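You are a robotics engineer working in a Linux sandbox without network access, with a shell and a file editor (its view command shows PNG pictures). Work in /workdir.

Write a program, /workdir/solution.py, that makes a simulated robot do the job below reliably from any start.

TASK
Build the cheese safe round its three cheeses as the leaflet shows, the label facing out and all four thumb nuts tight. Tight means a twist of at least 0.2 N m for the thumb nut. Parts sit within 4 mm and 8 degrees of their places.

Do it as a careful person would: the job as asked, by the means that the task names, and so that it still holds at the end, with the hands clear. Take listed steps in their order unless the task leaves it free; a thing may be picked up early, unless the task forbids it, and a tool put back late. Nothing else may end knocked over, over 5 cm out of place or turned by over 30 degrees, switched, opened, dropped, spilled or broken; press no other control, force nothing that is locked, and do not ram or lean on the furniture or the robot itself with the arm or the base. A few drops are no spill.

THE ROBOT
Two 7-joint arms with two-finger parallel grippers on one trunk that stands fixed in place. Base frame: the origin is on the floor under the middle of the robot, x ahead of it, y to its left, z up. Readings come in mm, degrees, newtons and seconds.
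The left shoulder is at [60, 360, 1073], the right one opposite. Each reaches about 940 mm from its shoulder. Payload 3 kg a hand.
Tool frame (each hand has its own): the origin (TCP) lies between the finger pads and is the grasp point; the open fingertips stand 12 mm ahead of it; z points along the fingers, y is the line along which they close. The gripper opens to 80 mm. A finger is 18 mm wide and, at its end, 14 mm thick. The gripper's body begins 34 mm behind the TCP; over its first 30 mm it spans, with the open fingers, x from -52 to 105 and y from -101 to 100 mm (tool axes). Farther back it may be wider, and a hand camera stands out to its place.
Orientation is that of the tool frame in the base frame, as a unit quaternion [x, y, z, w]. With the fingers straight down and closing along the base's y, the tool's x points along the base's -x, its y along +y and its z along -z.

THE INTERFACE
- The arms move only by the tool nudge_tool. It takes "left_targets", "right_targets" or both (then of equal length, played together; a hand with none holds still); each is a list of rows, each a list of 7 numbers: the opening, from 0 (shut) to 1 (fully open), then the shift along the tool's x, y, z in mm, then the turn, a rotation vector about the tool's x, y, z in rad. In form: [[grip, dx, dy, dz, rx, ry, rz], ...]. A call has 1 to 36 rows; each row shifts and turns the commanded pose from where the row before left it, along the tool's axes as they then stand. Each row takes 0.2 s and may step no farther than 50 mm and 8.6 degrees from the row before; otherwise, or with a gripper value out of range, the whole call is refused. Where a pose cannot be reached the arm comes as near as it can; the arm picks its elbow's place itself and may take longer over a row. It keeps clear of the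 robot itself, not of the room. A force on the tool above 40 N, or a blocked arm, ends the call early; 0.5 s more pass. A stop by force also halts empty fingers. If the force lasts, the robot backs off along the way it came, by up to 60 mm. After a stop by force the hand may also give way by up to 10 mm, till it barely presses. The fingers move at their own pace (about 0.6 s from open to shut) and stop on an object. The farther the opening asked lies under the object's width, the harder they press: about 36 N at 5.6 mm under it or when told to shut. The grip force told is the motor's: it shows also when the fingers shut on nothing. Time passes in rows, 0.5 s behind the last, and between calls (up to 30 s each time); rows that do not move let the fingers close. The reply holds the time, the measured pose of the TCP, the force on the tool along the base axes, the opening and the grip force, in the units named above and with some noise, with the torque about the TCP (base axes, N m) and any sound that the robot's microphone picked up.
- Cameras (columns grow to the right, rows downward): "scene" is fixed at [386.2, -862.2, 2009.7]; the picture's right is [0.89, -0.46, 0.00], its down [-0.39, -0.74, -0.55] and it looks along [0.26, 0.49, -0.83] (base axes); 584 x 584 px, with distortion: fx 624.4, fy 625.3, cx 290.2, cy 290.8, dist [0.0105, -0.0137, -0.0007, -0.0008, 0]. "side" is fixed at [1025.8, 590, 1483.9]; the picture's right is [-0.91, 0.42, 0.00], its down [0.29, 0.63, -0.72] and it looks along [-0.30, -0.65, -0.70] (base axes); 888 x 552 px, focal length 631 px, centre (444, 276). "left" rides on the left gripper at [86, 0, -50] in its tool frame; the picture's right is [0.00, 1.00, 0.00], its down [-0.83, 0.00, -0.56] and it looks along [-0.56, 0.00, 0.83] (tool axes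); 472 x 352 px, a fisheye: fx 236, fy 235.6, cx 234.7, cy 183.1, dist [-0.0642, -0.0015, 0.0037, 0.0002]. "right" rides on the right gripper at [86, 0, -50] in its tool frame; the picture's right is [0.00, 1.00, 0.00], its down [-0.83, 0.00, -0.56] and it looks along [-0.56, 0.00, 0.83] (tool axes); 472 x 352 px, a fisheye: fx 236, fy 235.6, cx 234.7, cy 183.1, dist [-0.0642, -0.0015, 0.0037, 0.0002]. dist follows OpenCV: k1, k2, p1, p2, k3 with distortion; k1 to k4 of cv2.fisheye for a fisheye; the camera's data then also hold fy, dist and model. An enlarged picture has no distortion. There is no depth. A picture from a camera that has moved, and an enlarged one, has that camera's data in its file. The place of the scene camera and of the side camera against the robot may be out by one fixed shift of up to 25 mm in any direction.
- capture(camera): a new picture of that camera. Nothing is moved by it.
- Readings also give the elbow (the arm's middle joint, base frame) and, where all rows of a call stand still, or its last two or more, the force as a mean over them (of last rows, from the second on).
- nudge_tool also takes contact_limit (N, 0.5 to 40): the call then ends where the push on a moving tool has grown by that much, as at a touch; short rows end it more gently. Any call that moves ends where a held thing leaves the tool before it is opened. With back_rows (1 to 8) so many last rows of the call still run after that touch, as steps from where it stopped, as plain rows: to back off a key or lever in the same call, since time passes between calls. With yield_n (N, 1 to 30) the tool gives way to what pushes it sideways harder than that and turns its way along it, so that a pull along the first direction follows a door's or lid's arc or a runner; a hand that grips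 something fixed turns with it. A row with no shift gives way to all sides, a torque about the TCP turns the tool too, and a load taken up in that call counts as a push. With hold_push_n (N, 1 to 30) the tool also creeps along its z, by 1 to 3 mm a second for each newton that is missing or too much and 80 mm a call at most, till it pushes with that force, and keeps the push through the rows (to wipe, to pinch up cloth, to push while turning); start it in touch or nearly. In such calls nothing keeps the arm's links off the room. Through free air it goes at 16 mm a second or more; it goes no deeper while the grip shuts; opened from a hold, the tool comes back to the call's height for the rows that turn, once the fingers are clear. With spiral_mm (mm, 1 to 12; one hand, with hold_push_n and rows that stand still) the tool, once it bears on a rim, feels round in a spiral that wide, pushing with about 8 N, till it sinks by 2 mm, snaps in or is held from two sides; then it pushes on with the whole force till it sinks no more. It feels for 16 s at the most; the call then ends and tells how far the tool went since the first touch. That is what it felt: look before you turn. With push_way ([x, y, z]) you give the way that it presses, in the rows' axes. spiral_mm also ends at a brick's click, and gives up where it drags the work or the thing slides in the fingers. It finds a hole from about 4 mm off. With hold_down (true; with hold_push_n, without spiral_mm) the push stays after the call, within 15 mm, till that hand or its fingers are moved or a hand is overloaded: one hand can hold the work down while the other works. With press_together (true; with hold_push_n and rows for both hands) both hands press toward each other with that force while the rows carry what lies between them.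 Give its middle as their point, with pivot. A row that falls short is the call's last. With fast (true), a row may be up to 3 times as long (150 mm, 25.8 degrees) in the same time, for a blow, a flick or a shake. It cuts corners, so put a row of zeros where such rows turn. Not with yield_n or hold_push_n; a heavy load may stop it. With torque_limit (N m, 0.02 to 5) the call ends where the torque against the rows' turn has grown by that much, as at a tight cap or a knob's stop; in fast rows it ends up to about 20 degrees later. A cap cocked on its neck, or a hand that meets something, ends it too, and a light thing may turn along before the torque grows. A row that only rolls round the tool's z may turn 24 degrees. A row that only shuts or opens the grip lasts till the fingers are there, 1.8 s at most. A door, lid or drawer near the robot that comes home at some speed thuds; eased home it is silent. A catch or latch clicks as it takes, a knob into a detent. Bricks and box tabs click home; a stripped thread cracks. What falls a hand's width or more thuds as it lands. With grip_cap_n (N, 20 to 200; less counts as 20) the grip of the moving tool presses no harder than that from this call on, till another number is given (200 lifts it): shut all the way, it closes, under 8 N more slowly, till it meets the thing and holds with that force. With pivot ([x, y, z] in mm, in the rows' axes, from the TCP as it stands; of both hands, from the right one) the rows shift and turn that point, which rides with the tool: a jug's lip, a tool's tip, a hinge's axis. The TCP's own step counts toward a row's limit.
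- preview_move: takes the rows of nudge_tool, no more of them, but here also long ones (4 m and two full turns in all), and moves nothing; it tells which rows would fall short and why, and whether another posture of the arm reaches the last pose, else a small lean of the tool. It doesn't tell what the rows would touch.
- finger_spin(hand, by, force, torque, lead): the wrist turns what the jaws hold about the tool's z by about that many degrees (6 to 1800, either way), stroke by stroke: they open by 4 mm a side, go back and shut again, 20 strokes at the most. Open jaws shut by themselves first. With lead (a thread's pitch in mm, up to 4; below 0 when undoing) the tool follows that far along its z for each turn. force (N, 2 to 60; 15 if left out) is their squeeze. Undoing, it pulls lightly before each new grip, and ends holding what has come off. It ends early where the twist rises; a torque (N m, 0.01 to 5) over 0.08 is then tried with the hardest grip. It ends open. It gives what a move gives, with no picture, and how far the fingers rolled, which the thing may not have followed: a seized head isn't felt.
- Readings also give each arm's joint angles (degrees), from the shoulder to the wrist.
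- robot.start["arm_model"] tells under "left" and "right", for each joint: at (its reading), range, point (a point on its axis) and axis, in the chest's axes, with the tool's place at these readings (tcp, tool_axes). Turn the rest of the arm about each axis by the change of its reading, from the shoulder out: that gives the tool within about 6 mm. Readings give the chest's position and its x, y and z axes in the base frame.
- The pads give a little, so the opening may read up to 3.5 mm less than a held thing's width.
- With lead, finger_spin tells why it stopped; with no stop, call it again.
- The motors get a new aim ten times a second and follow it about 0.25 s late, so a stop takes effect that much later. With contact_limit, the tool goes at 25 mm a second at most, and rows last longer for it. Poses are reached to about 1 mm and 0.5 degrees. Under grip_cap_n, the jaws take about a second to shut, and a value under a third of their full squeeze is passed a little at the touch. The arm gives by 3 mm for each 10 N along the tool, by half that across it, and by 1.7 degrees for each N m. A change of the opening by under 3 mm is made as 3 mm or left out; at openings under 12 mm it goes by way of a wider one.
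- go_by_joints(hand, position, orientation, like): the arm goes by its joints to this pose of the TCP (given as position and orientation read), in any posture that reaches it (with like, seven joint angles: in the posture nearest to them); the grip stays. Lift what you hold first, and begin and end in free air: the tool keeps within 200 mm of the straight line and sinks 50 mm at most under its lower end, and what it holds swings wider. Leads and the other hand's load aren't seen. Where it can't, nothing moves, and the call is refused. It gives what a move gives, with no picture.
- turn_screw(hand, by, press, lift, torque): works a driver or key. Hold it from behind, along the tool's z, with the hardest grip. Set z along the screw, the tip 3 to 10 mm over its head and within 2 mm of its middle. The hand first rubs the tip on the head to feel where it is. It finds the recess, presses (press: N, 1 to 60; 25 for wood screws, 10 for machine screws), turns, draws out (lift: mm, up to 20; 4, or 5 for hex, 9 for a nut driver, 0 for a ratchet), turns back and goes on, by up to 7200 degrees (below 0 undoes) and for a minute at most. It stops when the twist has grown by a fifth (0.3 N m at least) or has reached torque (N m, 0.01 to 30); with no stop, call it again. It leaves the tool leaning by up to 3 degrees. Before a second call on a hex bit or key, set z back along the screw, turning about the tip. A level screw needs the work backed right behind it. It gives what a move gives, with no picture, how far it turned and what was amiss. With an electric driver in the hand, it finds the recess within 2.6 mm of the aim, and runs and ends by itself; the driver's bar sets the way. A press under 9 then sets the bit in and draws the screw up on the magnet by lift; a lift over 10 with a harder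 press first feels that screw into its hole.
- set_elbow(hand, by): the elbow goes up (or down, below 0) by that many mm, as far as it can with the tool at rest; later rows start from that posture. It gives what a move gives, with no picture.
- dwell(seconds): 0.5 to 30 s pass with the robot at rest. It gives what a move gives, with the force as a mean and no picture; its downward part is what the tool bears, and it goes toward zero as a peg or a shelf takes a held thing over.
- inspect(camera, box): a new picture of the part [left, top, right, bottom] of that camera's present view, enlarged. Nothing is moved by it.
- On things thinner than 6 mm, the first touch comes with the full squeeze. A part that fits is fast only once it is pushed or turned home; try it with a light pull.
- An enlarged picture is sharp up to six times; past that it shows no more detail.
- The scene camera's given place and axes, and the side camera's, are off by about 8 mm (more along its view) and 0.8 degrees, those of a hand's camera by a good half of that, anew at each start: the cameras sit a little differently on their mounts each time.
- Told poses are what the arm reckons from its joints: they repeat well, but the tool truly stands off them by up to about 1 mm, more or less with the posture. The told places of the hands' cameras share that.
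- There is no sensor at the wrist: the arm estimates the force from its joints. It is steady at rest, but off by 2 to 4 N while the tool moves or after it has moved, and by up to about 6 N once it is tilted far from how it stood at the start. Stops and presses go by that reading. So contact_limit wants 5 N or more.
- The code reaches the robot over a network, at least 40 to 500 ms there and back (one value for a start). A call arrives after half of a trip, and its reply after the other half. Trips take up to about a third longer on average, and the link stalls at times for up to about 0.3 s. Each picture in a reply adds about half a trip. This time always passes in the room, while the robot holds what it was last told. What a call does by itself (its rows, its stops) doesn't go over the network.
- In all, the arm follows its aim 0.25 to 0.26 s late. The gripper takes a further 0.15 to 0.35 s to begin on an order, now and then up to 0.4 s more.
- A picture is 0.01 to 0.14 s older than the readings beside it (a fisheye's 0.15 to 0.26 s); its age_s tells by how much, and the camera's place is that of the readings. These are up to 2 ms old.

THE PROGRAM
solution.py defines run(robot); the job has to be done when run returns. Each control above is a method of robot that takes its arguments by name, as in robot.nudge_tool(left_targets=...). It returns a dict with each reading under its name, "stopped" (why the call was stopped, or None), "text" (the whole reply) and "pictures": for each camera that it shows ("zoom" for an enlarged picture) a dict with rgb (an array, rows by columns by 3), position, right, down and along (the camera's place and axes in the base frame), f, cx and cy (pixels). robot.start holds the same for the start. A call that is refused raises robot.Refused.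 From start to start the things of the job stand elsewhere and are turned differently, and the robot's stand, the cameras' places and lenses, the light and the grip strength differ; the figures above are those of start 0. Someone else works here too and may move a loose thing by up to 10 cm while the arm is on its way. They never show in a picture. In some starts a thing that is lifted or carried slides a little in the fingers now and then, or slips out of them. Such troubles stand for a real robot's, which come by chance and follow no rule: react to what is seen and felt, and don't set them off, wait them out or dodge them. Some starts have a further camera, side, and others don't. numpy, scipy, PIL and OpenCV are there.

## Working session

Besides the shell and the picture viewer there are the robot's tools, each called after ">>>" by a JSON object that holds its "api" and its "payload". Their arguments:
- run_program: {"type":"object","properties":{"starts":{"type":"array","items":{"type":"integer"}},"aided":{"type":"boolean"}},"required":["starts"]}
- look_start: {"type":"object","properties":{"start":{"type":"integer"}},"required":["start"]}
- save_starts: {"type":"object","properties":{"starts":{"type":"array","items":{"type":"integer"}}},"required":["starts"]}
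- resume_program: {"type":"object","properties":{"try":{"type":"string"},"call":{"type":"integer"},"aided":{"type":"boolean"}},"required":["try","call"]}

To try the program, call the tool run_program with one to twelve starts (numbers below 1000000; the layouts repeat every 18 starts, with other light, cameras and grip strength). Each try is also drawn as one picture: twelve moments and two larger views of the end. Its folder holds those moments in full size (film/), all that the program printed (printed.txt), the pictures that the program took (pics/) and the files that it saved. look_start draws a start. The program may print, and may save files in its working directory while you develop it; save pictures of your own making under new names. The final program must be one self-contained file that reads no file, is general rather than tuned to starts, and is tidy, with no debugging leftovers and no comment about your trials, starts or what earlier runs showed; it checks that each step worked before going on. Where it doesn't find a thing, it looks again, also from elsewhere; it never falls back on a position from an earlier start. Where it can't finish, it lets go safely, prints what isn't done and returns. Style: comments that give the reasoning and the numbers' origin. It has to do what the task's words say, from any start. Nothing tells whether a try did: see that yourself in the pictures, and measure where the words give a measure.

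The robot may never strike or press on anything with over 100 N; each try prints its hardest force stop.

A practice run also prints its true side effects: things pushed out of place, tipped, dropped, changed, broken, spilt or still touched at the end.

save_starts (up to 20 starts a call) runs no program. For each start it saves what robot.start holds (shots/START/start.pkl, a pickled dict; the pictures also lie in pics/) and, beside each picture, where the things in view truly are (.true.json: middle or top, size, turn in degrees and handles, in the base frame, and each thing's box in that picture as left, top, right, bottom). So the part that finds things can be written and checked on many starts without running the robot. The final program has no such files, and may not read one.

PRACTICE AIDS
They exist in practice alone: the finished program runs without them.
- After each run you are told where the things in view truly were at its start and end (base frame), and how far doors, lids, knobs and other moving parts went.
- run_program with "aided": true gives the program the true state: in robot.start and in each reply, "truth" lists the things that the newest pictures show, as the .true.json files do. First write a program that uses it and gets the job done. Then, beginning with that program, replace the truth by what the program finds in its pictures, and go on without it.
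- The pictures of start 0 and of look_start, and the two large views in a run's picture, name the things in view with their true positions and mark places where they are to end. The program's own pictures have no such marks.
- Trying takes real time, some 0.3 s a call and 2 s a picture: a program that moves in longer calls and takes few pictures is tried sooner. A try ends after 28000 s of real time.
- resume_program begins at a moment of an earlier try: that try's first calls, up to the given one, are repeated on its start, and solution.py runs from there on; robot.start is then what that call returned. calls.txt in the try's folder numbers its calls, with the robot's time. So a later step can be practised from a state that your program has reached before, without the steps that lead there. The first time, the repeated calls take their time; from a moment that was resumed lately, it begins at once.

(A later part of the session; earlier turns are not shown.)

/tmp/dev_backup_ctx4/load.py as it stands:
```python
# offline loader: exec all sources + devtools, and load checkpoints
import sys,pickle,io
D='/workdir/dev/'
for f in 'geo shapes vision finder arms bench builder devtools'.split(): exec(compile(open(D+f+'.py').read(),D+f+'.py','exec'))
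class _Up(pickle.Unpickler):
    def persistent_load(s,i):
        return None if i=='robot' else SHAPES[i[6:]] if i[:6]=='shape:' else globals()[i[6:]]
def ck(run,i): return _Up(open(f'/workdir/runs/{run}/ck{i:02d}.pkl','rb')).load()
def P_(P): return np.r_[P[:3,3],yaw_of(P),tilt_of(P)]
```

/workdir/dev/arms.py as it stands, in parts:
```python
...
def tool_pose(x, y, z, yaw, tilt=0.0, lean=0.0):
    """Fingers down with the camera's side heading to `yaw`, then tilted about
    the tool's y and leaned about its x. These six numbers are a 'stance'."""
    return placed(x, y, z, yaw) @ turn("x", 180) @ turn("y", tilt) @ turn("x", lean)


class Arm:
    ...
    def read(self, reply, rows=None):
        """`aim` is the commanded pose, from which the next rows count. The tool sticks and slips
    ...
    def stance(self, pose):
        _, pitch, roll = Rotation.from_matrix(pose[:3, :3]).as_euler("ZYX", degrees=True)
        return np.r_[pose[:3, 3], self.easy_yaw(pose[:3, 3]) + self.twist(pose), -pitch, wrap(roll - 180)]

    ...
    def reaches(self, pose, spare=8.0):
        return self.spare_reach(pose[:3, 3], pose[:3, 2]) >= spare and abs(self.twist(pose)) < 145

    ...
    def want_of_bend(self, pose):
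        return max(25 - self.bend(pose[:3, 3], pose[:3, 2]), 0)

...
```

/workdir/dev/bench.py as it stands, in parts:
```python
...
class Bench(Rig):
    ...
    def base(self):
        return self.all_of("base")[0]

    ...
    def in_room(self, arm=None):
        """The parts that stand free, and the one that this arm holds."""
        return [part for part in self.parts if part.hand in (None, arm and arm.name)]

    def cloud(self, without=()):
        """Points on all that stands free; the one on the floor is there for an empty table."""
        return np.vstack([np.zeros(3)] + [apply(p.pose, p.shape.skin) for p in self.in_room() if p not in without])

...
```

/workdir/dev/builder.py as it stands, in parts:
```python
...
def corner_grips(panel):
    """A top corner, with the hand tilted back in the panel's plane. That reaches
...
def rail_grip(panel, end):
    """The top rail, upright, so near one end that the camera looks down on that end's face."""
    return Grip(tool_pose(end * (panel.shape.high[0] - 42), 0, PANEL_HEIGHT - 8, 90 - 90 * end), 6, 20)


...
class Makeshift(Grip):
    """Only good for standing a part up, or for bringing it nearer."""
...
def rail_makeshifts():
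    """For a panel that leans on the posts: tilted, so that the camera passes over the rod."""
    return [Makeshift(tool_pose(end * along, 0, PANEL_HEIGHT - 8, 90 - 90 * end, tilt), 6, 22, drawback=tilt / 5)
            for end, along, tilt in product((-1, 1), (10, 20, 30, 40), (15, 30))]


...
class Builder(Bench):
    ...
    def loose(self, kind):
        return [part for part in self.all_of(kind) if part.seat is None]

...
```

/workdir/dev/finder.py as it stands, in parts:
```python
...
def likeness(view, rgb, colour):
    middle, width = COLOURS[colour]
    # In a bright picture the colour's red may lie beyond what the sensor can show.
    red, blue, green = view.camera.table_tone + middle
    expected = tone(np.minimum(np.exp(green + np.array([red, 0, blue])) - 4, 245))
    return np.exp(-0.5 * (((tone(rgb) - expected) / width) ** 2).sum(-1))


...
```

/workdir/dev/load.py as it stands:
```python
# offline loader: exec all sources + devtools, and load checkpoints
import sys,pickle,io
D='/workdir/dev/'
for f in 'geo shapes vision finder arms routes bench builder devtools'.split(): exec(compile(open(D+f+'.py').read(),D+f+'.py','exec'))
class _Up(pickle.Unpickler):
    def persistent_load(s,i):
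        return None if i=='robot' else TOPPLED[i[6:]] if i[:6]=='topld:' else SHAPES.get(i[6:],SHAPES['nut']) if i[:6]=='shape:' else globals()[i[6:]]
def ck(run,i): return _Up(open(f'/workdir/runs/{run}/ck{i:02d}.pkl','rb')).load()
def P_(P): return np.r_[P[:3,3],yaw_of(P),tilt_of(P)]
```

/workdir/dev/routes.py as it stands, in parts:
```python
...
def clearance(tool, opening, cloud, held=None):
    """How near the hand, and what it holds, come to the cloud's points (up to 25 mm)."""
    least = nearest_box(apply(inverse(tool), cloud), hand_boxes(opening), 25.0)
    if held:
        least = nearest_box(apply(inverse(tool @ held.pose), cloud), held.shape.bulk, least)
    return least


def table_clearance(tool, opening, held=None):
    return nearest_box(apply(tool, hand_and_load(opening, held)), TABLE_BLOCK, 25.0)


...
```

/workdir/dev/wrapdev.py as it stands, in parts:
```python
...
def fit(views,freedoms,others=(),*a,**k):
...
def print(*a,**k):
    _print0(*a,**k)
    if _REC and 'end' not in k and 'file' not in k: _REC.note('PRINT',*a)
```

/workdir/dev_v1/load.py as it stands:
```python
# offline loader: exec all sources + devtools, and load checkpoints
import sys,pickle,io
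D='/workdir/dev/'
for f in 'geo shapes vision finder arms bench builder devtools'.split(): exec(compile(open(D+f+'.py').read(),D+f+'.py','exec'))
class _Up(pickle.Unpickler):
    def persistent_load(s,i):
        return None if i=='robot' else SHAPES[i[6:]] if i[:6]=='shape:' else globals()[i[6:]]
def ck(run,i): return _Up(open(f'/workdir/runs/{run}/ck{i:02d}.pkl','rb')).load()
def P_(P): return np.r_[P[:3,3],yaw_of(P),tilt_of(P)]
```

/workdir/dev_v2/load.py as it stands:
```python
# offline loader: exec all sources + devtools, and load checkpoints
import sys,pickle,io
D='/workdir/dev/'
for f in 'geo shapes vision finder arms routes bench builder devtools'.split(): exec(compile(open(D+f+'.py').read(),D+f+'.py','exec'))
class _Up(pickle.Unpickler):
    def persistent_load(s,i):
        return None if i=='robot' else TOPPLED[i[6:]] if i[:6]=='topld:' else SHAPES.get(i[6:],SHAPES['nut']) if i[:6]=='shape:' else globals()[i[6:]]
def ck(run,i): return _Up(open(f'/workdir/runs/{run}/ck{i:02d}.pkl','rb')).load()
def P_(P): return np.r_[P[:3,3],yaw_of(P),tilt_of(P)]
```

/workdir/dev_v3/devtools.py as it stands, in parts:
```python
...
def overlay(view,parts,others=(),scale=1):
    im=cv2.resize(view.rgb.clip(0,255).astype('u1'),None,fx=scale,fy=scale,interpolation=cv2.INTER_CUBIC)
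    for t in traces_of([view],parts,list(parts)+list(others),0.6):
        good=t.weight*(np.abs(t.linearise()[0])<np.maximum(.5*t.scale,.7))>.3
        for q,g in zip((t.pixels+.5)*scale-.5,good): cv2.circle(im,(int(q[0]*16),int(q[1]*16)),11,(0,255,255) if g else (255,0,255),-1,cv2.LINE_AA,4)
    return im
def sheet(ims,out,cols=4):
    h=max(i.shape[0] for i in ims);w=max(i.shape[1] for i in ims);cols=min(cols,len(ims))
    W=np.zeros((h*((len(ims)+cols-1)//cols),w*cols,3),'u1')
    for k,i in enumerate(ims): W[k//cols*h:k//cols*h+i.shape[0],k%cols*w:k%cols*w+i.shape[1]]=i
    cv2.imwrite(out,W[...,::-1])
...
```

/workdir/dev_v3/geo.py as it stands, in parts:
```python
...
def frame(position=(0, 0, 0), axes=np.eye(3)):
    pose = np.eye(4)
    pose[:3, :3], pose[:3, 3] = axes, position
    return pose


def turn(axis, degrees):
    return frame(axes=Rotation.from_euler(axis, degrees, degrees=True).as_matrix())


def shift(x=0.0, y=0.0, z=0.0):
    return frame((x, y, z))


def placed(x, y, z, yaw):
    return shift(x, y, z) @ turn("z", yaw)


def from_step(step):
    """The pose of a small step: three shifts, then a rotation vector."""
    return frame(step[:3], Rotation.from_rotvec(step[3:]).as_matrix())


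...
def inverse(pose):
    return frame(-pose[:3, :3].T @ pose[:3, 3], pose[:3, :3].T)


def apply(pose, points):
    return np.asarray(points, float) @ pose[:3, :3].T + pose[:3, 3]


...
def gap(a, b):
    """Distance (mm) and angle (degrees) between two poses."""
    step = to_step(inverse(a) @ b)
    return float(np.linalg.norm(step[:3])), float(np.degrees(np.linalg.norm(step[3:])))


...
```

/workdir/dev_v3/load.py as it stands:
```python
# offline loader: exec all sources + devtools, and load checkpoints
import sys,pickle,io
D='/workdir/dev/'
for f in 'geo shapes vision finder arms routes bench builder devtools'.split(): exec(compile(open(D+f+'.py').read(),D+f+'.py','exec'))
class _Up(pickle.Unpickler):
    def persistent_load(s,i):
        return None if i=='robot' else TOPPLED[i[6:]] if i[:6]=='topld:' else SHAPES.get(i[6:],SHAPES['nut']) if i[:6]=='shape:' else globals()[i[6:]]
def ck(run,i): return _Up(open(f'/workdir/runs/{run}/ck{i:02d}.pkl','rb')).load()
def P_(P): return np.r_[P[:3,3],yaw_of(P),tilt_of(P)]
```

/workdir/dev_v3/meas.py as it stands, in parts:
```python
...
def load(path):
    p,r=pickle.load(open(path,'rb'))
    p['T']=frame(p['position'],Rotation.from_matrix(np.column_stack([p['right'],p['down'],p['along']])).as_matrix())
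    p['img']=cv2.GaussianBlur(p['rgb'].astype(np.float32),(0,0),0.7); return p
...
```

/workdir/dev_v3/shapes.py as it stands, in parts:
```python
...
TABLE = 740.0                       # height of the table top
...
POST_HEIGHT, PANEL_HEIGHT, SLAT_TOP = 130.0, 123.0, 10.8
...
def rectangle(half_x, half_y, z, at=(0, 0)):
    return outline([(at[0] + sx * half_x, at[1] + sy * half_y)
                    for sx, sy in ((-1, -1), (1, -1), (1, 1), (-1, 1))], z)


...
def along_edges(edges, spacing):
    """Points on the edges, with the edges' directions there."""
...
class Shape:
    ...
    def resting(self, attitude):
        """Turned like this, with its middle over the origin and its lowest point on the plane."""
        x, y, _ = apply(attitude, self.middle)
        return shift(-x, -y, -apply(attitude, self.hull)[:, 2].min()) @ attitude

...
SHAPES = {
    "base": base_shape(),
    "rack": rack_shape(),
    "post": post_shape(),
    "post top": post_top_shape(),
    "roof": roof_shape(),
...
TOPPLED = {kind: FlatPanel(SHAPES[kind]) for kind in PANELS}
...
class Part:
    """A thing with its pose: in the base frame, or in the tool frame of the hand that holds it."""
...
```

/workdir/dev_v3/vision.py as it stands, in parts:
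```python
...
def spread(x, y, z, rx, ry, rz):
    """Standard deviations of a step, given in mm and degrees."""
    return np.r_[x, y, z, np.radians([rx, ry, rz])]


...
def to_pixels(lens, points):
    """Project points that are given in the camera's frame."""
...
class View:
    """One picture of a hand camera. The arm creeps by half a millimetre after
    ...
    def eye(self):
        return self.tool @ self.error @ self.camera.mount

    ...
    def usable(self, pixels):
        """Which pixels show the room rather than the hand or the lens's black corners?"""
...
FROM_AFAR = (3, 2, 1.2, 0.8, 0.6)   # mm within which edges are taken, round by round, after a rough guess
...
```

```bash
cd /workdir; cp -r dev dev_v4; cat > /tmp/ff.py <<'E'
class Stencil:
    """Scores poses of a panel by its colour alone: that has to show along the middle of its frame,
    and neither on the gauze nor outside. This finds it from farther off than its edges do."""

    def __init__(self, shape, views):
        rings = [along_edges(rectangle(shape.high[0] - x, PANEL_HEIGHT / 2 - z, 0), 16)[0]
                 for x, z in ((10, 7), (27, 21), (-7, -7))]
        self.points = np.vstack(rings)[:, [0, 2, 1]] + shape.middle
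        self.weights = np.concatenate([np.full(len(ring), weight / len(ring)) for ring, weight in zip(rings, (1, -0.5, -0.5))])
        self.views = views
        self.maps = [cv2.GaussianBlur(np.sqrt(likeness(view, view.rgb, shape.colour)), (0, 0), 1.5)
                     * view.usable(np.indices(view.rgb.shape[1::-1]).T) for view in views]

    def shades(self, points):
        """For each view, how much of the colour it shows at the points."""
        shades = []
        for view, image in zip(self.views, self.maps):
            pixels = np.rint(to_pixels(view.lens, apply(inverse(view.eye()), points.reshape(-1, 3)))).astype(int)
            shades.append(image[tuple(pixels[:, ::-1].clip(0, np.array(image.shape) - 1).T)])
        return np.reshape(shades, (-1, *points.shape[:-1]))

    def refined(self, pose, random=np.random.default_rng(0)):
        middle = frame(self.points.mean(0))
        for size in (7, 6, 5, 4, 3, 2.5, 2, 1.5, 1, 1):
            steps = np.vstack([np.zeros(6), random.normal(size=(300, 6)) * spread(*[size] * 6)])
            turns = Rotation.from_rotvec(steps[:, 3:]).as_matrix()
            points = apply(pose @ middle, (self.points - middle[:3, 3]) @ turns.swapaxes(1, 2) + steps[:, None, :3])
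            scores = self.shades(points).mean(0) @ self.weights
            pose = pose @ middle @ from_step(steps[np.argsort(scores)[-8:]].mean(0)) @ inverse(middle)
        return pose, scores.max()


def panel_places(shape, views, area, others, count=6):
    stencil, pitch = Stencil(shape, views), 6
    low = np.r_[np.subtract(area[0], 120), TABLE - 12]
    size = np.r_[(np.subtract(area[1], area[0]) + 240) // pitch, 42].astype(int)
    grid = low + pitch * np.moveaxis(np.indices(size), 0, -1)
    shades = stencil.shades(grid)
    solid = np.sort(shades, 0)[-3:].mean(0) ** 2
    for other in others:
        cells = np.rint((apply(other.pose, other.shape.skin) - low) / pitch).astype(int)
        solid[tuple(cells.clip(0, size - 1).T)] = 0
    solid, strides = solid.ravel(), (size[1] * size[2], size[2], 1)
    feet = np.arange(solid.size).reshape(size)[20:-20, 20:-20, 2:9:2].ravel()
    found = []
    for lean, yaw in product(range(0, 91, 15), range(0, 360, 10)):
        attitude = shape.resting(turn("z", yaw) @ turn("x", lean))
        offsets = np.rint(apply(attitude, stencil.points) / pitch).astype(int) @ strides
        some = feet[np.argpartition(-solid[feet[:, None] + offsets[stencil.weights > 0][::3]].sum(1), 100)[:100]]
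        scores = solid[some[:, None] + offsets] @ stencil.weights
        found += [(scores[i], frame(grid.reshape(-1, 3)[some[i]]) @ attitude) for i in np.argsort(-scores)[:5]]
    places = []
    for score, pose in sorted(found, key=lambda pair: -pair[0]):
        if all(np.linalg.norm(apply(pose, shape.middle) - apply(other, shape.middle)) > 25 for other in places):
            places.append(pose)
            if len(places) == count:
                break
    return sorted((stencil.refined(pose) for pose in places), key=lambda pair: -pair[1])
E
cat > /tmp/tf.py <<'E'
exec(open('/workdir/dev/load.py').read()); exec(open('/tmp/ff.py').read())
C=pickle.load(open('/tmp/cases.pkl','rb'))
def case(i):
    run,step,kind,W,CL,ref,best=C[i]; b=ck(run,step); cams={a.name:a.camera for a in b.arms}
    V=lambda L:[View(p,cams[h],w) for p,h,w in L]
    part=min(b.loose(kind),key=lambda part:np.linalg.norm(part.place-b.left.shoulder))
    return b,part,V(W),V(CL) if CL else None,[p for p in b.parts if p is not part],best
if __name__=='__main__' and sys.argv[0].endswith('tf.py'):
  ims=[]
  for i in (map(int,sys.argv[1:]) if sys.argv[1:] else range(len(C))):
    b,part,W,CL,others,best=case(i); t=time.time()
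    c=np.mean([apply(v.tool,(-50,0,0)) for v in W],0)[:2]
    res=panel_places(SHAPES[part.kind],W,(c-170,c+170),others)
    out=[]
    for pose,sc in res[:2]:
        p=Part(part.kind,pose,shape=TOPPLED[part.kind]); s=fit(W,{p:spread(4,4,4,4,4,4)},others,4,FROM_AFAR)[p]
        out.append('%.2f/%.2f %s lean %.0f (%.0f)'%(sc,s,p.middle.round(),np.degrees(np.arcsin(abs(p.pose[2,1]))),gap(pose,p.pose)[0]))
        if len(out)==1: ims+=[overlay(v,[p],others) for v in W]; err=np.linalg.norm(p.middle-best[1])
    print(i,C[i][0][:3]+':'+C[i][0][-2:],part.kind[:5],'err %.0f'%err,' | '.join(out),'%.1fs'%(time.time()-t))
  if sys.argv[1:]: sheet(ims,'/tmp/a.png',3)
E
timeout 570 python3 /tmp/tf.py
```

```text
0 016:18 short err 1 0.69/0.88 [702. 149. 744.] lean 89 (2) | 0.69/0.87 [702. 149. 744.] lean 89 (2) 0.9s
1 016:18 short err 1 0.78/0.86 [702. 148. 744.] lean 90 (0) | 0.78/0.85 [702. 148. 744.] lean 90 (2) 0.8s
2 016:18 short err 1 0.74/0.88 [623. 135. 743.] lean 90 (1) | 0.74/0.86 [623. 136. 744.] lean 89 (1) 0.9s
3 016:18 short err 1 0.71/0.81 [599. 135. 744.] lean 89 (3) | 0.70/0.79 [599. 134. 743.] lean 89 (1) 0.8s
4 016:18 short err 144 0.40/0.49 [ 696. -293.  813.] lean 1 (2) | 0.24/0.39 [ 712. -432.  831.] lean 53 (4) 0.8s
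5 017:30 long  err 1 0.72/0.80 [ 803. -150.  743.] lean 90 (1) | 0.68/0.82 [ 802. -150.  744.] lean 89 (8) 0.9s
6 017:30 long  err 1 0.70/0.89 [ 746. -101.  744.] lean 90 (1) | 0.70/0.89 [ 746. -101.  744.] lean 90 (2) 0.9s
7 017:31 long  err 4 0.39/0.60 [ 789. -481.  806.] lean 1 (6) | 0.26/0.43 [ 749. -490.  823.] lean 49 (2) 1.0s
8 018:38 long  err 1 0.75/0.77 [ 844. -347.  754.] lean 82 (0) | 0.68/0.77 [ 844. -347.  754.] lean 82 (3) 1.0s
9 018:39 short err 0 0.74/0.86 [696.  70. 754.] lean 79 (2) | 0.74/0.86 [696.  70. 754.] lean 79 (1) 0.8s
10 018:39 short err 0 0.74/0.89 [667.  49. 743.] lean 90 (2) | 0.74/0.89 [667.  49. 743.] lean 90 (2) 0.9s
11 018:39 short err 1 0.70/0.82 [588.  18. 743.] lean 89 (4) | 0.66/0.55 [587.  19. 744.] lean 87 (5) 0.8s
12 018:40 long  err 1 0.76/0.67 [ 842. -364.  753.] lean 81 (1) | 0.50/0.47 [ 844. -364.  761.] lean 85 (2) 0.9s
13 018:41 short err 1 0.71/0.74 [ 670. -154.  752.] lean 84 (1) | 0.67/0.57 [ 670. -154.  755.] lean 80 (3) 0.8s
14 018:41 short err 1 0.67/0.91 [607.  68. 744.] lean 89 (3) | 0.64/0.57 [606.  69. 743.] lean 88 (2) 0.8s
15 018:41 label err 1 0.51/0.94 [ 741. -187.  755.] lean 83 (2) | 0.51/0.94 [ 741. -187.  755.] lean 83 (2) 0.9s
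16 018:41 label err 0 0.49/0.95 [ 761. -130.  743.] lean 90 (2) | 0.49/0.95 [ 761. -130.  743.] lean 90 (2) 0.9s
17 018:41 label err 1 0.51/0.96 [612.  81. 743.] lean 90 (1) | 0.51/0.95 [612.  81. 743.] lean 90 (0) 0.9s
18 018:42 long  err 1 0.70/0.76 [ 816. -190.  744.] lean 90 (1) | 0.68/0.75 [ 815. -189.  744.] lean 88 (5) 0.9s
19 018:42 long  err 2 0.63/0.76 [599.  52. 745.] lean 89 (1) | 0.63/0.74 [599.  52. 745.] lean 89 (1) 0.9s
20 018:43 short err 1 0.69/0.68 [ 621. -240.  753.] lean 90 (1) | 0.62/0.68 [ 621. -240.  753.] lean 90 (3) 0.8s
21 018:43 short err 1 0.70/0.81 [ 582. -223.  750.] lean 82 (1) | 0.69/0.80 [ 582. -223.  751.] lean 82 (2) 0.8s
22 018:47 long  err 84 0.35/0.37 [869. 203. 825.] lean 38 (3) | 0.31/0.36 [858. 199. 773.] lean 81 (3) 0.9s
23 018:48 short err 4 0.38/0.55 [ 713. -303.  810.] lean 1 (2) | 0.27/0.35 [ 710. -338.  806.] lean 74 (8) 0.8s
24 019:29 short err 234 0.53/0.73 [729. 216. 786.] lean 48 (4) | 0.53/0.73 [729. 216. 786.] lean 48 (3) 0.8s
25 019:30 short err 1 0.77/0.75 [ 677. -192.  750.] lean 85 (1) | 0.76/0.76 [ 677. -192.  750.] lean 85 (1) 0.8s
26 019:30 short err 1 0.74/0.91 [ 737. -161.  744.] lean 90 (3) | 0.74/0.91 [ 737. -161.  744.] lean 90 (2) 0.8s
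27 019:30 short err 1 0.62/0.77 [601. 162. 745.] lean 88 (2) | 0.62/0.77 [601. 162. 745.] lean 88 (2) 0.8s
28 019:38 long  err 1 0.74/0.76 [ 840. -357.  755.] lean 82 (1) | 0.67/0.62 [ 841. -358.  754.] lean 80 (2) 0.9s
29 019:39 short err 0 0.76/0.78 [720.  61. 754.] lean 80 (1) | 0.73/0.53 [719.  62. 755.] lean 82 (3) 0.8s
30 019:39 short err 1 0.70/0.84 [692.  24. 744.] lean 89 (1) | 0.70/0.85 [692.  24. 744.] lean 89 (1) 0.8s
31 019:39 short err 0 0.65/0.82 [593.  23. 744.] lean 89 (2) | 0.65/0.82 [593.  23. 744.] lean 89 (1) 0.8s
32 019:39 label err 1 0.56/0.96 [ 671. -135.  752.] lean 84 (0) | 0.54/0.96 [ 671. -135.  752.] lean 84 (5) 0.9s
33 019:39 label err 2 0.60/0.96 [ 738. -124.  750.] lean 86 (2) | 0.58/0.97 [ 738. -124.  750.] lean 86 (5) 0.9s
34 019:40 long  err 1 0.37/0.56 [ 795. -356.  798.] lean 27 (1) | 0.37/0.57 [ 795. -356.  798.] lean 27 (1) 1.0s
35 019:41 short err 1 0.72/0.75 [ 699. -160.  751.] lean 85 (2) | 0.72/0.75 [ 699. -160.  751.] lean 85 (2) 0.8s
36 019:41 short err 1 0.72/0.87 [ 743. -117.  749.] lean 87 (0) | 0.72/0.87 [ 743. -117.  749.] lean 87 (0) 0.8s
37 019:41 short err 1 0.67/0.90 [593.  74. 744.] lean 89 (4) | 0.63/0.59 [593.  75. 746.] lean 89 (2) 0.8s
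38 019:41 label err 1 0.54/0.94 [ 745. -184.  754.] lean 83 (1) | 0.53/0.94 [ 745. -184.  754.] lean 83 (2) 0.9s
39 019:41 label err 1 0.52/0.96 [ 751. -179.  754.] lean 83 (1) | 0.52/0.96 [ 751. -179.  754.] lean 83 (1) 0.9s
40 019:41 label err 0 0.51/0.95 [ 767. -140.  744.] lean 90 (3) | 0.51/0.95 [ 767. -140.  744.] lean 90 (2) 0.9s
41 019:41 label err 1 0.53/0.93 [618.  70. 743.] lean 90 (2) | 0.53/0.94 [618.  70. 743.] lean 90 (1) 0.9s
42 019:42 long  err 1 0.72/0.72 [ 818. -178.  744.] lean 90 (2) | 0.72/0.72 [ 818. -178.  744.] lean 90 (2) 0.9s
43 019:42 long  err 1 0.65/0.70 [641.  35. 743.] lean 90 (1) | 0.65/0.70 [641.  35. 743.] lean 90 (1) 1.0s
44 019:42 long  err 1 0.65/0.72 [617.  33. 743.] lean 89 (1) | 0.64/0.73 [617.  34. 744.] lean 89 (2) 1.0s
45 019:42 long  err 1 0.70/0.69 [ 696. -131.  749.] lean 86 (1) | 0.66/0.67 [ 696. -131.  748.] lean 88 (3) 0.9s
46 019:42 long  err 1 0.70/0.75 [ 725. -121.  745.] lean 90 (3) | 0.70/0.75 [ 725. -121.  745.] lean 90 (0) 0.9s
47 019:42 long  err 1 0.65/0.75 [622.  50. 744.] lean 89 (2) | 0.65/0.75 [622.  50. 744.] lean 89 (1) 1.0s
48 019:42 short err 1 0.73/0.70 [697. 140. 744.] lean 89 (2) | 0.73/0.70 [697. 140. 744.] lean 89 (2) 0.8s
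49 019:42 short err 1 0.73/0.76 [670. 100. 744.] lean 90 (2) | 0.69/0.48 [671. 101. 745.] lean 87 (5) 0.8s
50 019:42 short err 1 0.69/0.74 [645. 114. 743.] lean 89 (3) | 0.69/0.73 [645. 114. 743.] lean 89 (2) 0.8s
51 019:42 short err 1 0.66/0.75 [591. 116. 744.] lean 89 (1) | 0.66/0.75 [591. 116. 744.] lean 89 (2) 0.9s
52 019:43 short err 1 0.68/0.68 [ 645. -183.  753.] lean 90 (1) | 0.46/0.51 [ 647. -190.  751.] lean 82 (6) 0.8s
53 019:43 short err 1 0.74/0.81 [599.  -7. 745.] lean 89 (0) | 0.73/0.81 [599.  -7. 745.] lean 89 (0) 0.8s
54 019:43 short err 1 0.72/0.74 [590.  25. 744.] lean 89 (2) | 0.71/0.76 [590.  25. 744.] lean 88 (3) 0.8s
55 019:43 label err 0 0.62/0.97 [696. -78. 751.] lean 86 (1) | 0.58/0.98 [696. -78. 751.] lean 86 (6) 1.0s
56 019:43 label err 1 0.61/0.97 [740. -32. 749.] lean 86 (1) | 0.61/0.98 [740. -32. 749.] lean 86 (2) 1.0s
57 019:43 label err 6 0.60/0.94 [609.  46. 749.] lean 85 (1) | 0.49/0.45 [614.  52. 749.] lean 76 (5) 0.9s
58 019:50 long  err 59 0.26/0.50 [ 709. -473.  821.] lean 53 (4) | 0.19/0.28 [ 775. -482.  812.] lean 30 (5) 1.0s
59 019:51 long  err 0 0.75/0.89 [ 862. -421.  744.] lean 90 (1) | 0.75/0.88 [ 862. -421.  744.] lean 89 (1) 1.0s
60 019:51 long  err 1 0.70/0.80 [619.  40. 744.] lean 90 (0) | 0.70/0.79 [619.  40. 744.] lean 90 (1) 1.0s
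61 019:51 long  err 1 0.71/0.86 [618.  38. 743.] lean 90 (1) | 0.71/0.80 [618.  39. 743.] lean 89 (2) 1.0s
62 019:51 long  err 0 0.72/0.82 [613.  38. 742.] lean 89 (2) | 0.72/0.81 [613.  38. 742.] lean 89 (1) 1.0s
63 019:51 short err 199 0.49/0.72 [ 705. -306.  799.] lean 27 (3) | 0.30/0.41 [ 714. -328.  753.] lean 86 (6) 0.8s
```

```bash
cd /workdir; timeout 570 python3 /tmp/tf.py 4 22 23 58
```

```text
4 016:18 short err 144 0.40/0.51 [ 696. -293.  813.] lean 1 (2) | 0.24/0.41 [ 715. -426.  828.] lean 48 (2) 0.8s
22 018:47 long  err 85 0.35/0.38 [870. 206. 822.] lean 42 (3) | 0.31/0.36 [859. 197. 774.] lean 81 (4) 0.9s
23 018:48 short err 3 0.38/0.56 [ 713. -303.  810.] lean 1 (2) | 0.28/0.35 [ 710. -339.  808.] lean 74 (6) 0.8s
58 019:50 long  err 61 0.26/0.44 [ 708. -472.  826.] lean 51 (2) | 0.21/0.33 [ 777. -479.  815.] lean 32 (6) 0.9s
```

View /tmp/a.png

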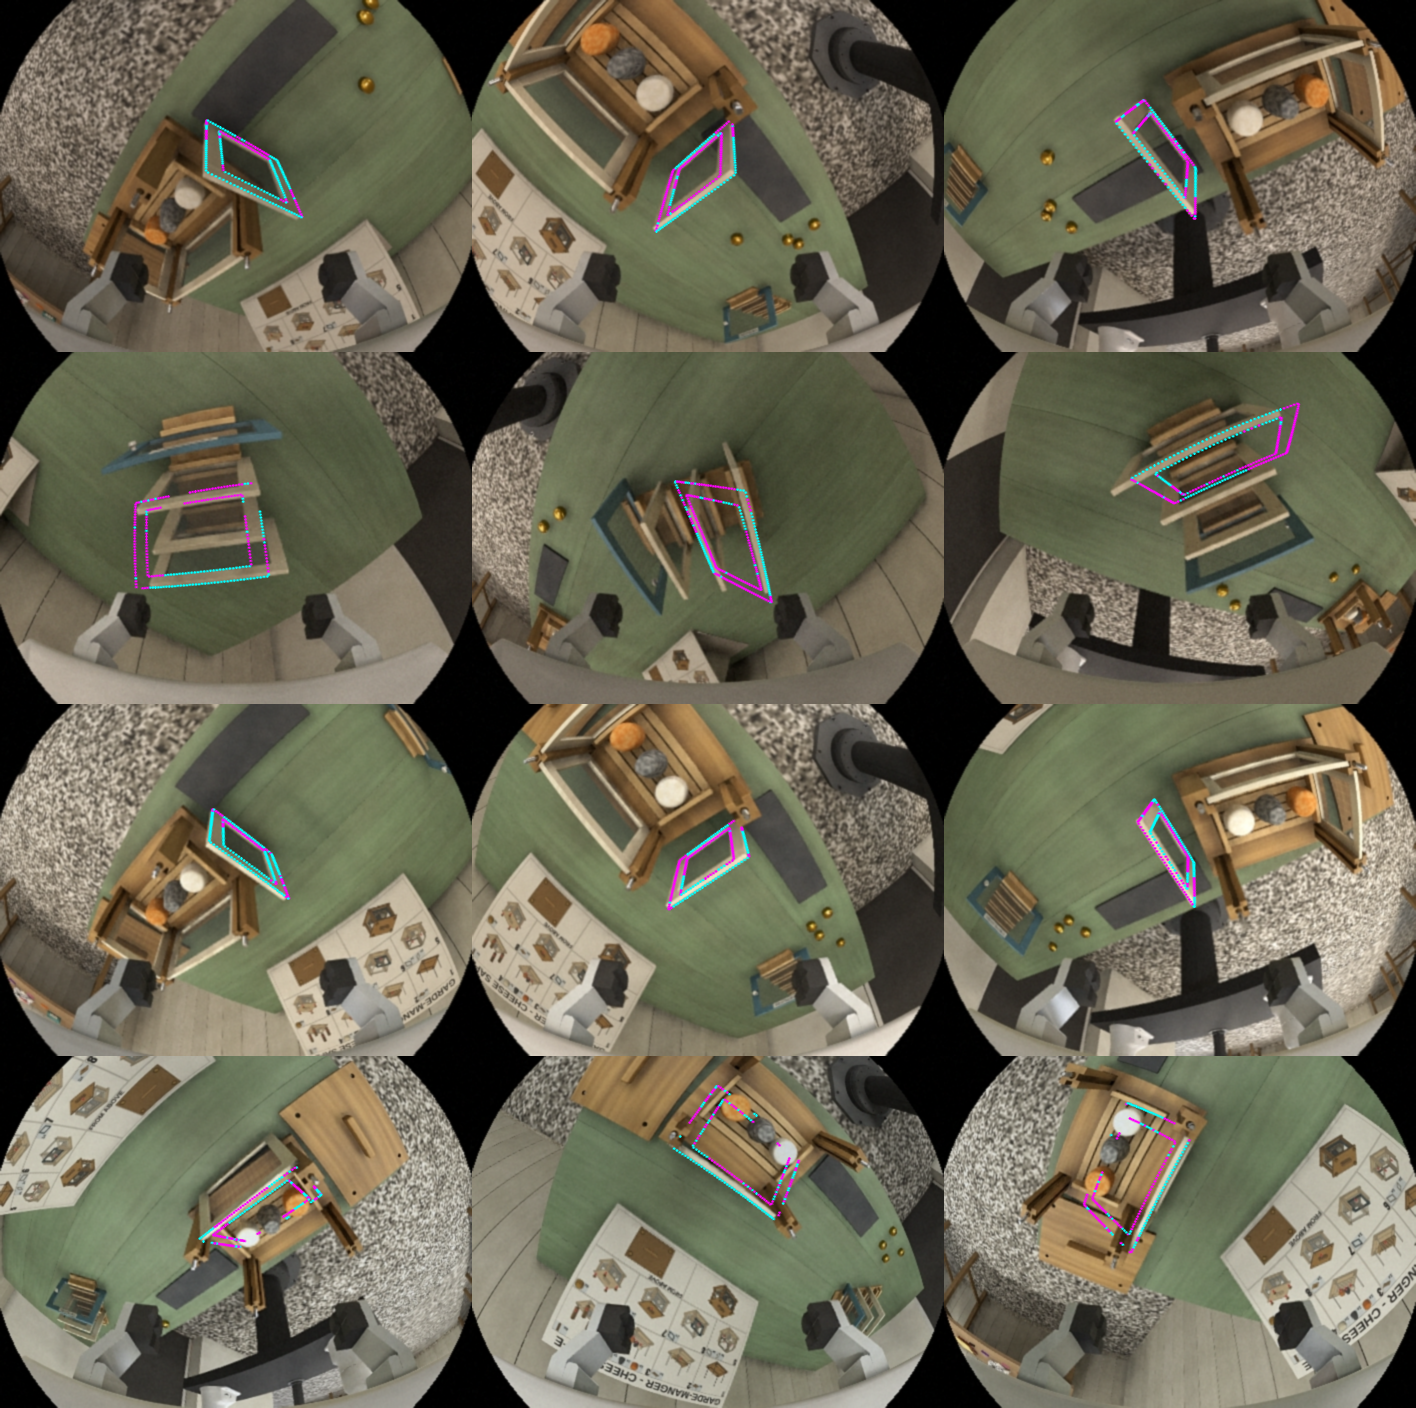

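```bash
cd /workdir; cat > /tmp/tg.py <<'E'
exec(open('/tmp/tf.py').read().split("if __name__")[0])
from collections import Counter
def edge_makeshifts(panel):
    half=panel.shape.high[0]; out=[]
    for end in (-1,1):
        spots=[(x,PANEL_HEIGHT-8,0) for x in np.linspace(12-half,half-12,7)]+[(s*(half-9),z,-s*90) for s in(-1,1) for z in (100,80,60)]
        for x,z,normal in spots:
            for tilt in range(-60,61,15):
                out.append(Makeshift(shift(x,0,z)@turn('y',-(normal+tilt))@tool_pose(0,0,0,90-90*end),6,24,drawback=abs(normal+tilt)/10))
    return out
def why(b,arm,part,grips):
    c=Counter(); cloud=b.cloud([part]); ok=[]
    for g in grips:
        tool=part.pose@g.pose
        if tool[2,2]>=-.3: c['notabove']+=1; continue
        if not arm.reaches(tool): c['reach']+=1; continue
        if arm.want_of_bend(tool)>=20: c['bend']+=1; continue
        if clearance(g.pose,g.opening,part.shape.skin)<=1: c['own']+=1; continue
        if table_clearance(tool,g.opening)<=1: c['table']+=1; continue
        room=min(clearance(tool@shift(z=-k),g.opening,cloud) for k in np.linspace(g.hover,0,3))
        if room<=1.5:
            c['room:'+min(b.in_room(),key=lambda p:99 if p is part else clearance(tool,g.opening,apply(p.pose,p.shape.skin))).kind]+=1; continue
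        c['ok']+=1; ok.append((round(room),g.drawback,g.pose[:3,3].round(),arm.stance(tool).round()))
    return dict(c),sorted(ok,key=lambda o:o[1]+40/o[0])[:3]
if sys.argv[0].endswith('tg.py'):
 for i in map(int,sys.argv[1:]):
    b,part,W,CL,others,best=case(i)
    c=np.mean([apply(v.tool,(-50,0,0)) for v in W],0)[:2]
    part.pose=panel_places(SHAPES[part.kind],W,(c-170,c+170),others)[0][0]
    if i==58: part.pose=placed(*best[1][:2],0,89)@turn('x',10); part.pose=shift(*(best[1]-part.middle))@part.pose
    print('==',i,C[i][0],part.kind,part.middle,part.pose[:3,2],'base',P_(b.base.pose))
    for arm in b.arms:
        print('  ',arm.name,'rail',why(b,arm,part,[rail_grip(part,-1),rail_grip(part,1)])[0],'corner',why(b,arm,part,corner_grips(part))[0],'railm',why(b,arm,part,rail_makeshifts())[0])
        r=why(b,arm,part,edge_makeshifts(part)); print('     ',r[0]); [print('       ',x) for x in r[1]]
E
timeout 570 python3 /tmp/tg.py 24 34 63 28 58 4 23 7
```

```text
== 24 019_start29 short panel [726.98 215.43 785.75] [-0.5  -0.56  0.66] base [ 678.46 -441.12  740.34  -95.28    0.  ]
   left rail {'ok': 1, 'reach': 1} corner {'bend': 6, 'notabove': 6, 'room:labelled panel': 1, 'reach': 11} railm {'room:labelled panel': 3, 'own': 2, 'ok': 3, 'reach': 8}
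      {'own': 17, 'room:labelled panel': 27, 'ok': 5, 'bend': 27, 'notabove': 92, 'reach': 66}
        (20, 0.0, array([-50.,   0., 115.]), array([660., 214., 815., 145.,  -7., -48.]))
        (13, 0.0, array([-33.,   0., 115.]), array([673., 205., 817., 145.,  -7., -48.]))
        (10, 0.0, array([-17.,   0., 115.]), array([687., 195., 819., 145.,  -7., -48.]))
   right rail {'bend': 2} corner {'reach': 15, 'notabove': 6, 'room:labelled panel': 3} railm {'bend': 12, 'own': 2, 'room:labelled panel': 2}
      {'reach': 55, 'own': 9, 'room:labelled panel': 19, 'bend': 59, 'notabove': 92}
== 34 019_start40 long panel [ 795.32 -357.24  796.87] [-0.45  0.03  0.89] base [ 679.86 -439.65  740.18  -91.92    0.  ]
   left rail {'reach': 2} corner {'reach': 24} railm {'reach': 16}
      {'reach': 162, 'notabove': 72}
   right rail {'room:base': 1, 'room:post': 1} corner {'reach': 12, 'room:post': 6, 'room:base': 6} railm {'room:base': 12, 'own': 4}
      {'own': 52, 'room:post': 21, 'reach': 35, 'room:base': 38, 'ok': 13, 'notabove': 72, 'table': 3}
        (17, 3.0, array([-75.,   0., 115.]), array([ 776., -281.,  844.,  251.,   27.,   30.]))
        (25, 4.5, array([-75.,   0., 115.]), array([ 776., -281.,  844.,  242.,   39.,   36.]))
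        (25, 4.5, array([-78.,   0., 100.]), array([ 783., -278.,  831.,  242.,   39.,   36.]))
== 63 019_start51 short panel [ 704.09 -305.67  800.47] [ 0.18 -0.43  0.89] base [ 680.63 -430.2   740.39  -92.93    0.  ]
   left rail {'reach': 2} corner {'reach': 24} railm {'reach': 16}
      {'reach': 162, 'notabove': 72}
   right rail {'room:long panel': 1, 'reach': 1} corner {'bend': 12, 'reach': 12} railm {'room:long panel': 12, 'own': 4}
      {'reach': 72, 'room:long panel': 24, 'ok': 3, 'room:base': 14, 'bend': 42, 'own': 6, 'room:post': 1, 'notabove': 72}
        (8, 1.5, array([-33.,   0., 115.]), array([ 682., -339.,  849.,  192.,  -11.,  -28.]))
        (3, 0.0, array([-50.,   0., 115.]), array([ 667., -345.,  850.,  199.,    2.,  -28.]))
        (2, 1.5, array([-50.,   0., 115.]), array([ 667., -345.,  850.,  192.,  -11.,  -28.]))
== 28 019_start38 long panel [ 839.85 -358.1   755.33] [-0.93  0.33  0.14] base [ 681.1  -417.95  740.04  -90.57    0.  ]
   left rail {'notabove': 2} corner {'notabove': 24} railm {'notabove': 16}
      {'notabove': 234}
   right rail {'notabove': 2} corner {'notabove': 24} railm {'notabove': 16}
      {'notabove': 234}
== 58 019_start50 long panel [ 763.66 -478.32  801.83] [ 0.17 -0.    0.98] base [ 671.86 -465.47  740.45  -93.96    0.  ]
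   left rail {'reach': 2} corner {'reach': 24} railm {'reach': 16}
      {'reach': 162, 'notabove': 72}
   right rail {'ok': 2} corner {'reach': 12, 'room:base': 4, 'room:post': 8} railm {'ok': 12, 'own': 4}
      {'own': 56, 'room:post': 18, 'reach': 33, 'ok': 34, 'room:base': 21, 'notabove': 72}
        (21, 0.0, array([-25.,   0., 115.]), array([ 773., -503.,  855.,  269.,   -0.,  -10.]))
        (20, 0.0, array([  0.,   0., 115.]), array([ 773., -478.,  855.,  269.,   -0.,  -10.]))
        (18, 0.0, array([ 25.,   0., 115.]), array([ 773., -453.,  855.,  269.,   -0.,  -10.]))
== 4 016_start18 short panel [ 695.2  -295.28  814.13] [0.14 0.01 0.99] base [ 673.21 -449.21  740.54  -89.83    0.  ]
   left rail {'reach': 2} corner {'reach': 21, 'notabove': 3} railm {'reach': 16}
      {'reach': 168, 'notabove': 66}
   right rail {'ok': 1, 'room:base': 1} corner {'bend': 12, 'reach': 9, 'notabove': 3} railm {'room:base': 10, 'own': 4, 'ok': 2}
      {'reach': 50, 'own': 8, 'ok': 30, 'bend': 52, 'room:base': 28, 'notabove': 66}
        (25, 0.0, array([-50.,   0., 115.]), array([ 654., -300.,  874.,  187.,    8.,   -0.]))
        (25, 0.0, array([-50.,   0., 115.]), array([ 654., -300.,  874.,  367.,   -8.,    0.]))
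        (23, 0.0, array([-33.,   0., 115.]), array([ 670., -299.,  872.,  187.,    8.,   -0.]))
== 23 018_start48 short panel [ 713.63 -304.75  812.26] [0.05 0.01 1.  ] base [ 682.99 -454.67  740.25  -98.27    0.  ]
   left rail {'reach': 2} corner {'reach': 24} railm {'reach': 16}
      {'reach': 168, 'notabove': 66}
   right rail {'ok': 2} corner {'bend': 12, 'reach': 12} railm {'ok': 10, 'own': 3, 'room:base': 2, 'bend': 1}
      {'reach': 50, 'own': 7, 'ok': 29, 'bend': 62, 'room:base': 20, 'notabove': 66}
        (25, 0.0, array([-17.,   0., 115.]), array([ 700., -304.,  867.,  179.,    3.,    1.]))
        (25, 0.0, array([-17.,   0., 115.]), array([ 700., -304.,  867.,  359.,   -3.,   -1.]))
        (23, 0.0, array([-33.,   0., 115.]), array([ 683., -304.,  867.,  179.,    3.,    1.]))
== 7 017_start31 long panel [ 790.16 -485.9   806.4 ] [-0.    0.03  1.  ] base [ 672.18 -453.67  739.72  -91.03    0.  ]
   left rail {'reach': 2} corner {'reach': 24} railm {'reach': 16}
      {'reach': 162, 'notabove': 72}
   right rail {'ok': 1, 'room:base': 1} corner {'room:base': 9, 'room:post': 4, 'reach': 9, 'ok': 2} railm {'ok': 12, 'own': 4}
      {'own': 63, 'ok': 35, 'room:base': 31, 'room:post': 13, 'reach': 20, 'notabove': 72}
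        (25, 0.0, array([-50.,   0., 115.]), array([ 791., -435.,  859.,   89.,   -1.,   -0.]))
        (25, 0.0, array([-25.,   0., 115.]), array([ 791., -460.,  859.,   89.,   -1.,   -0.]))
        (25, 0.0, array([  0.,   0., 115.]), array([ 790., -485.,  860.,   89.,   -1.,   -0.]))
```

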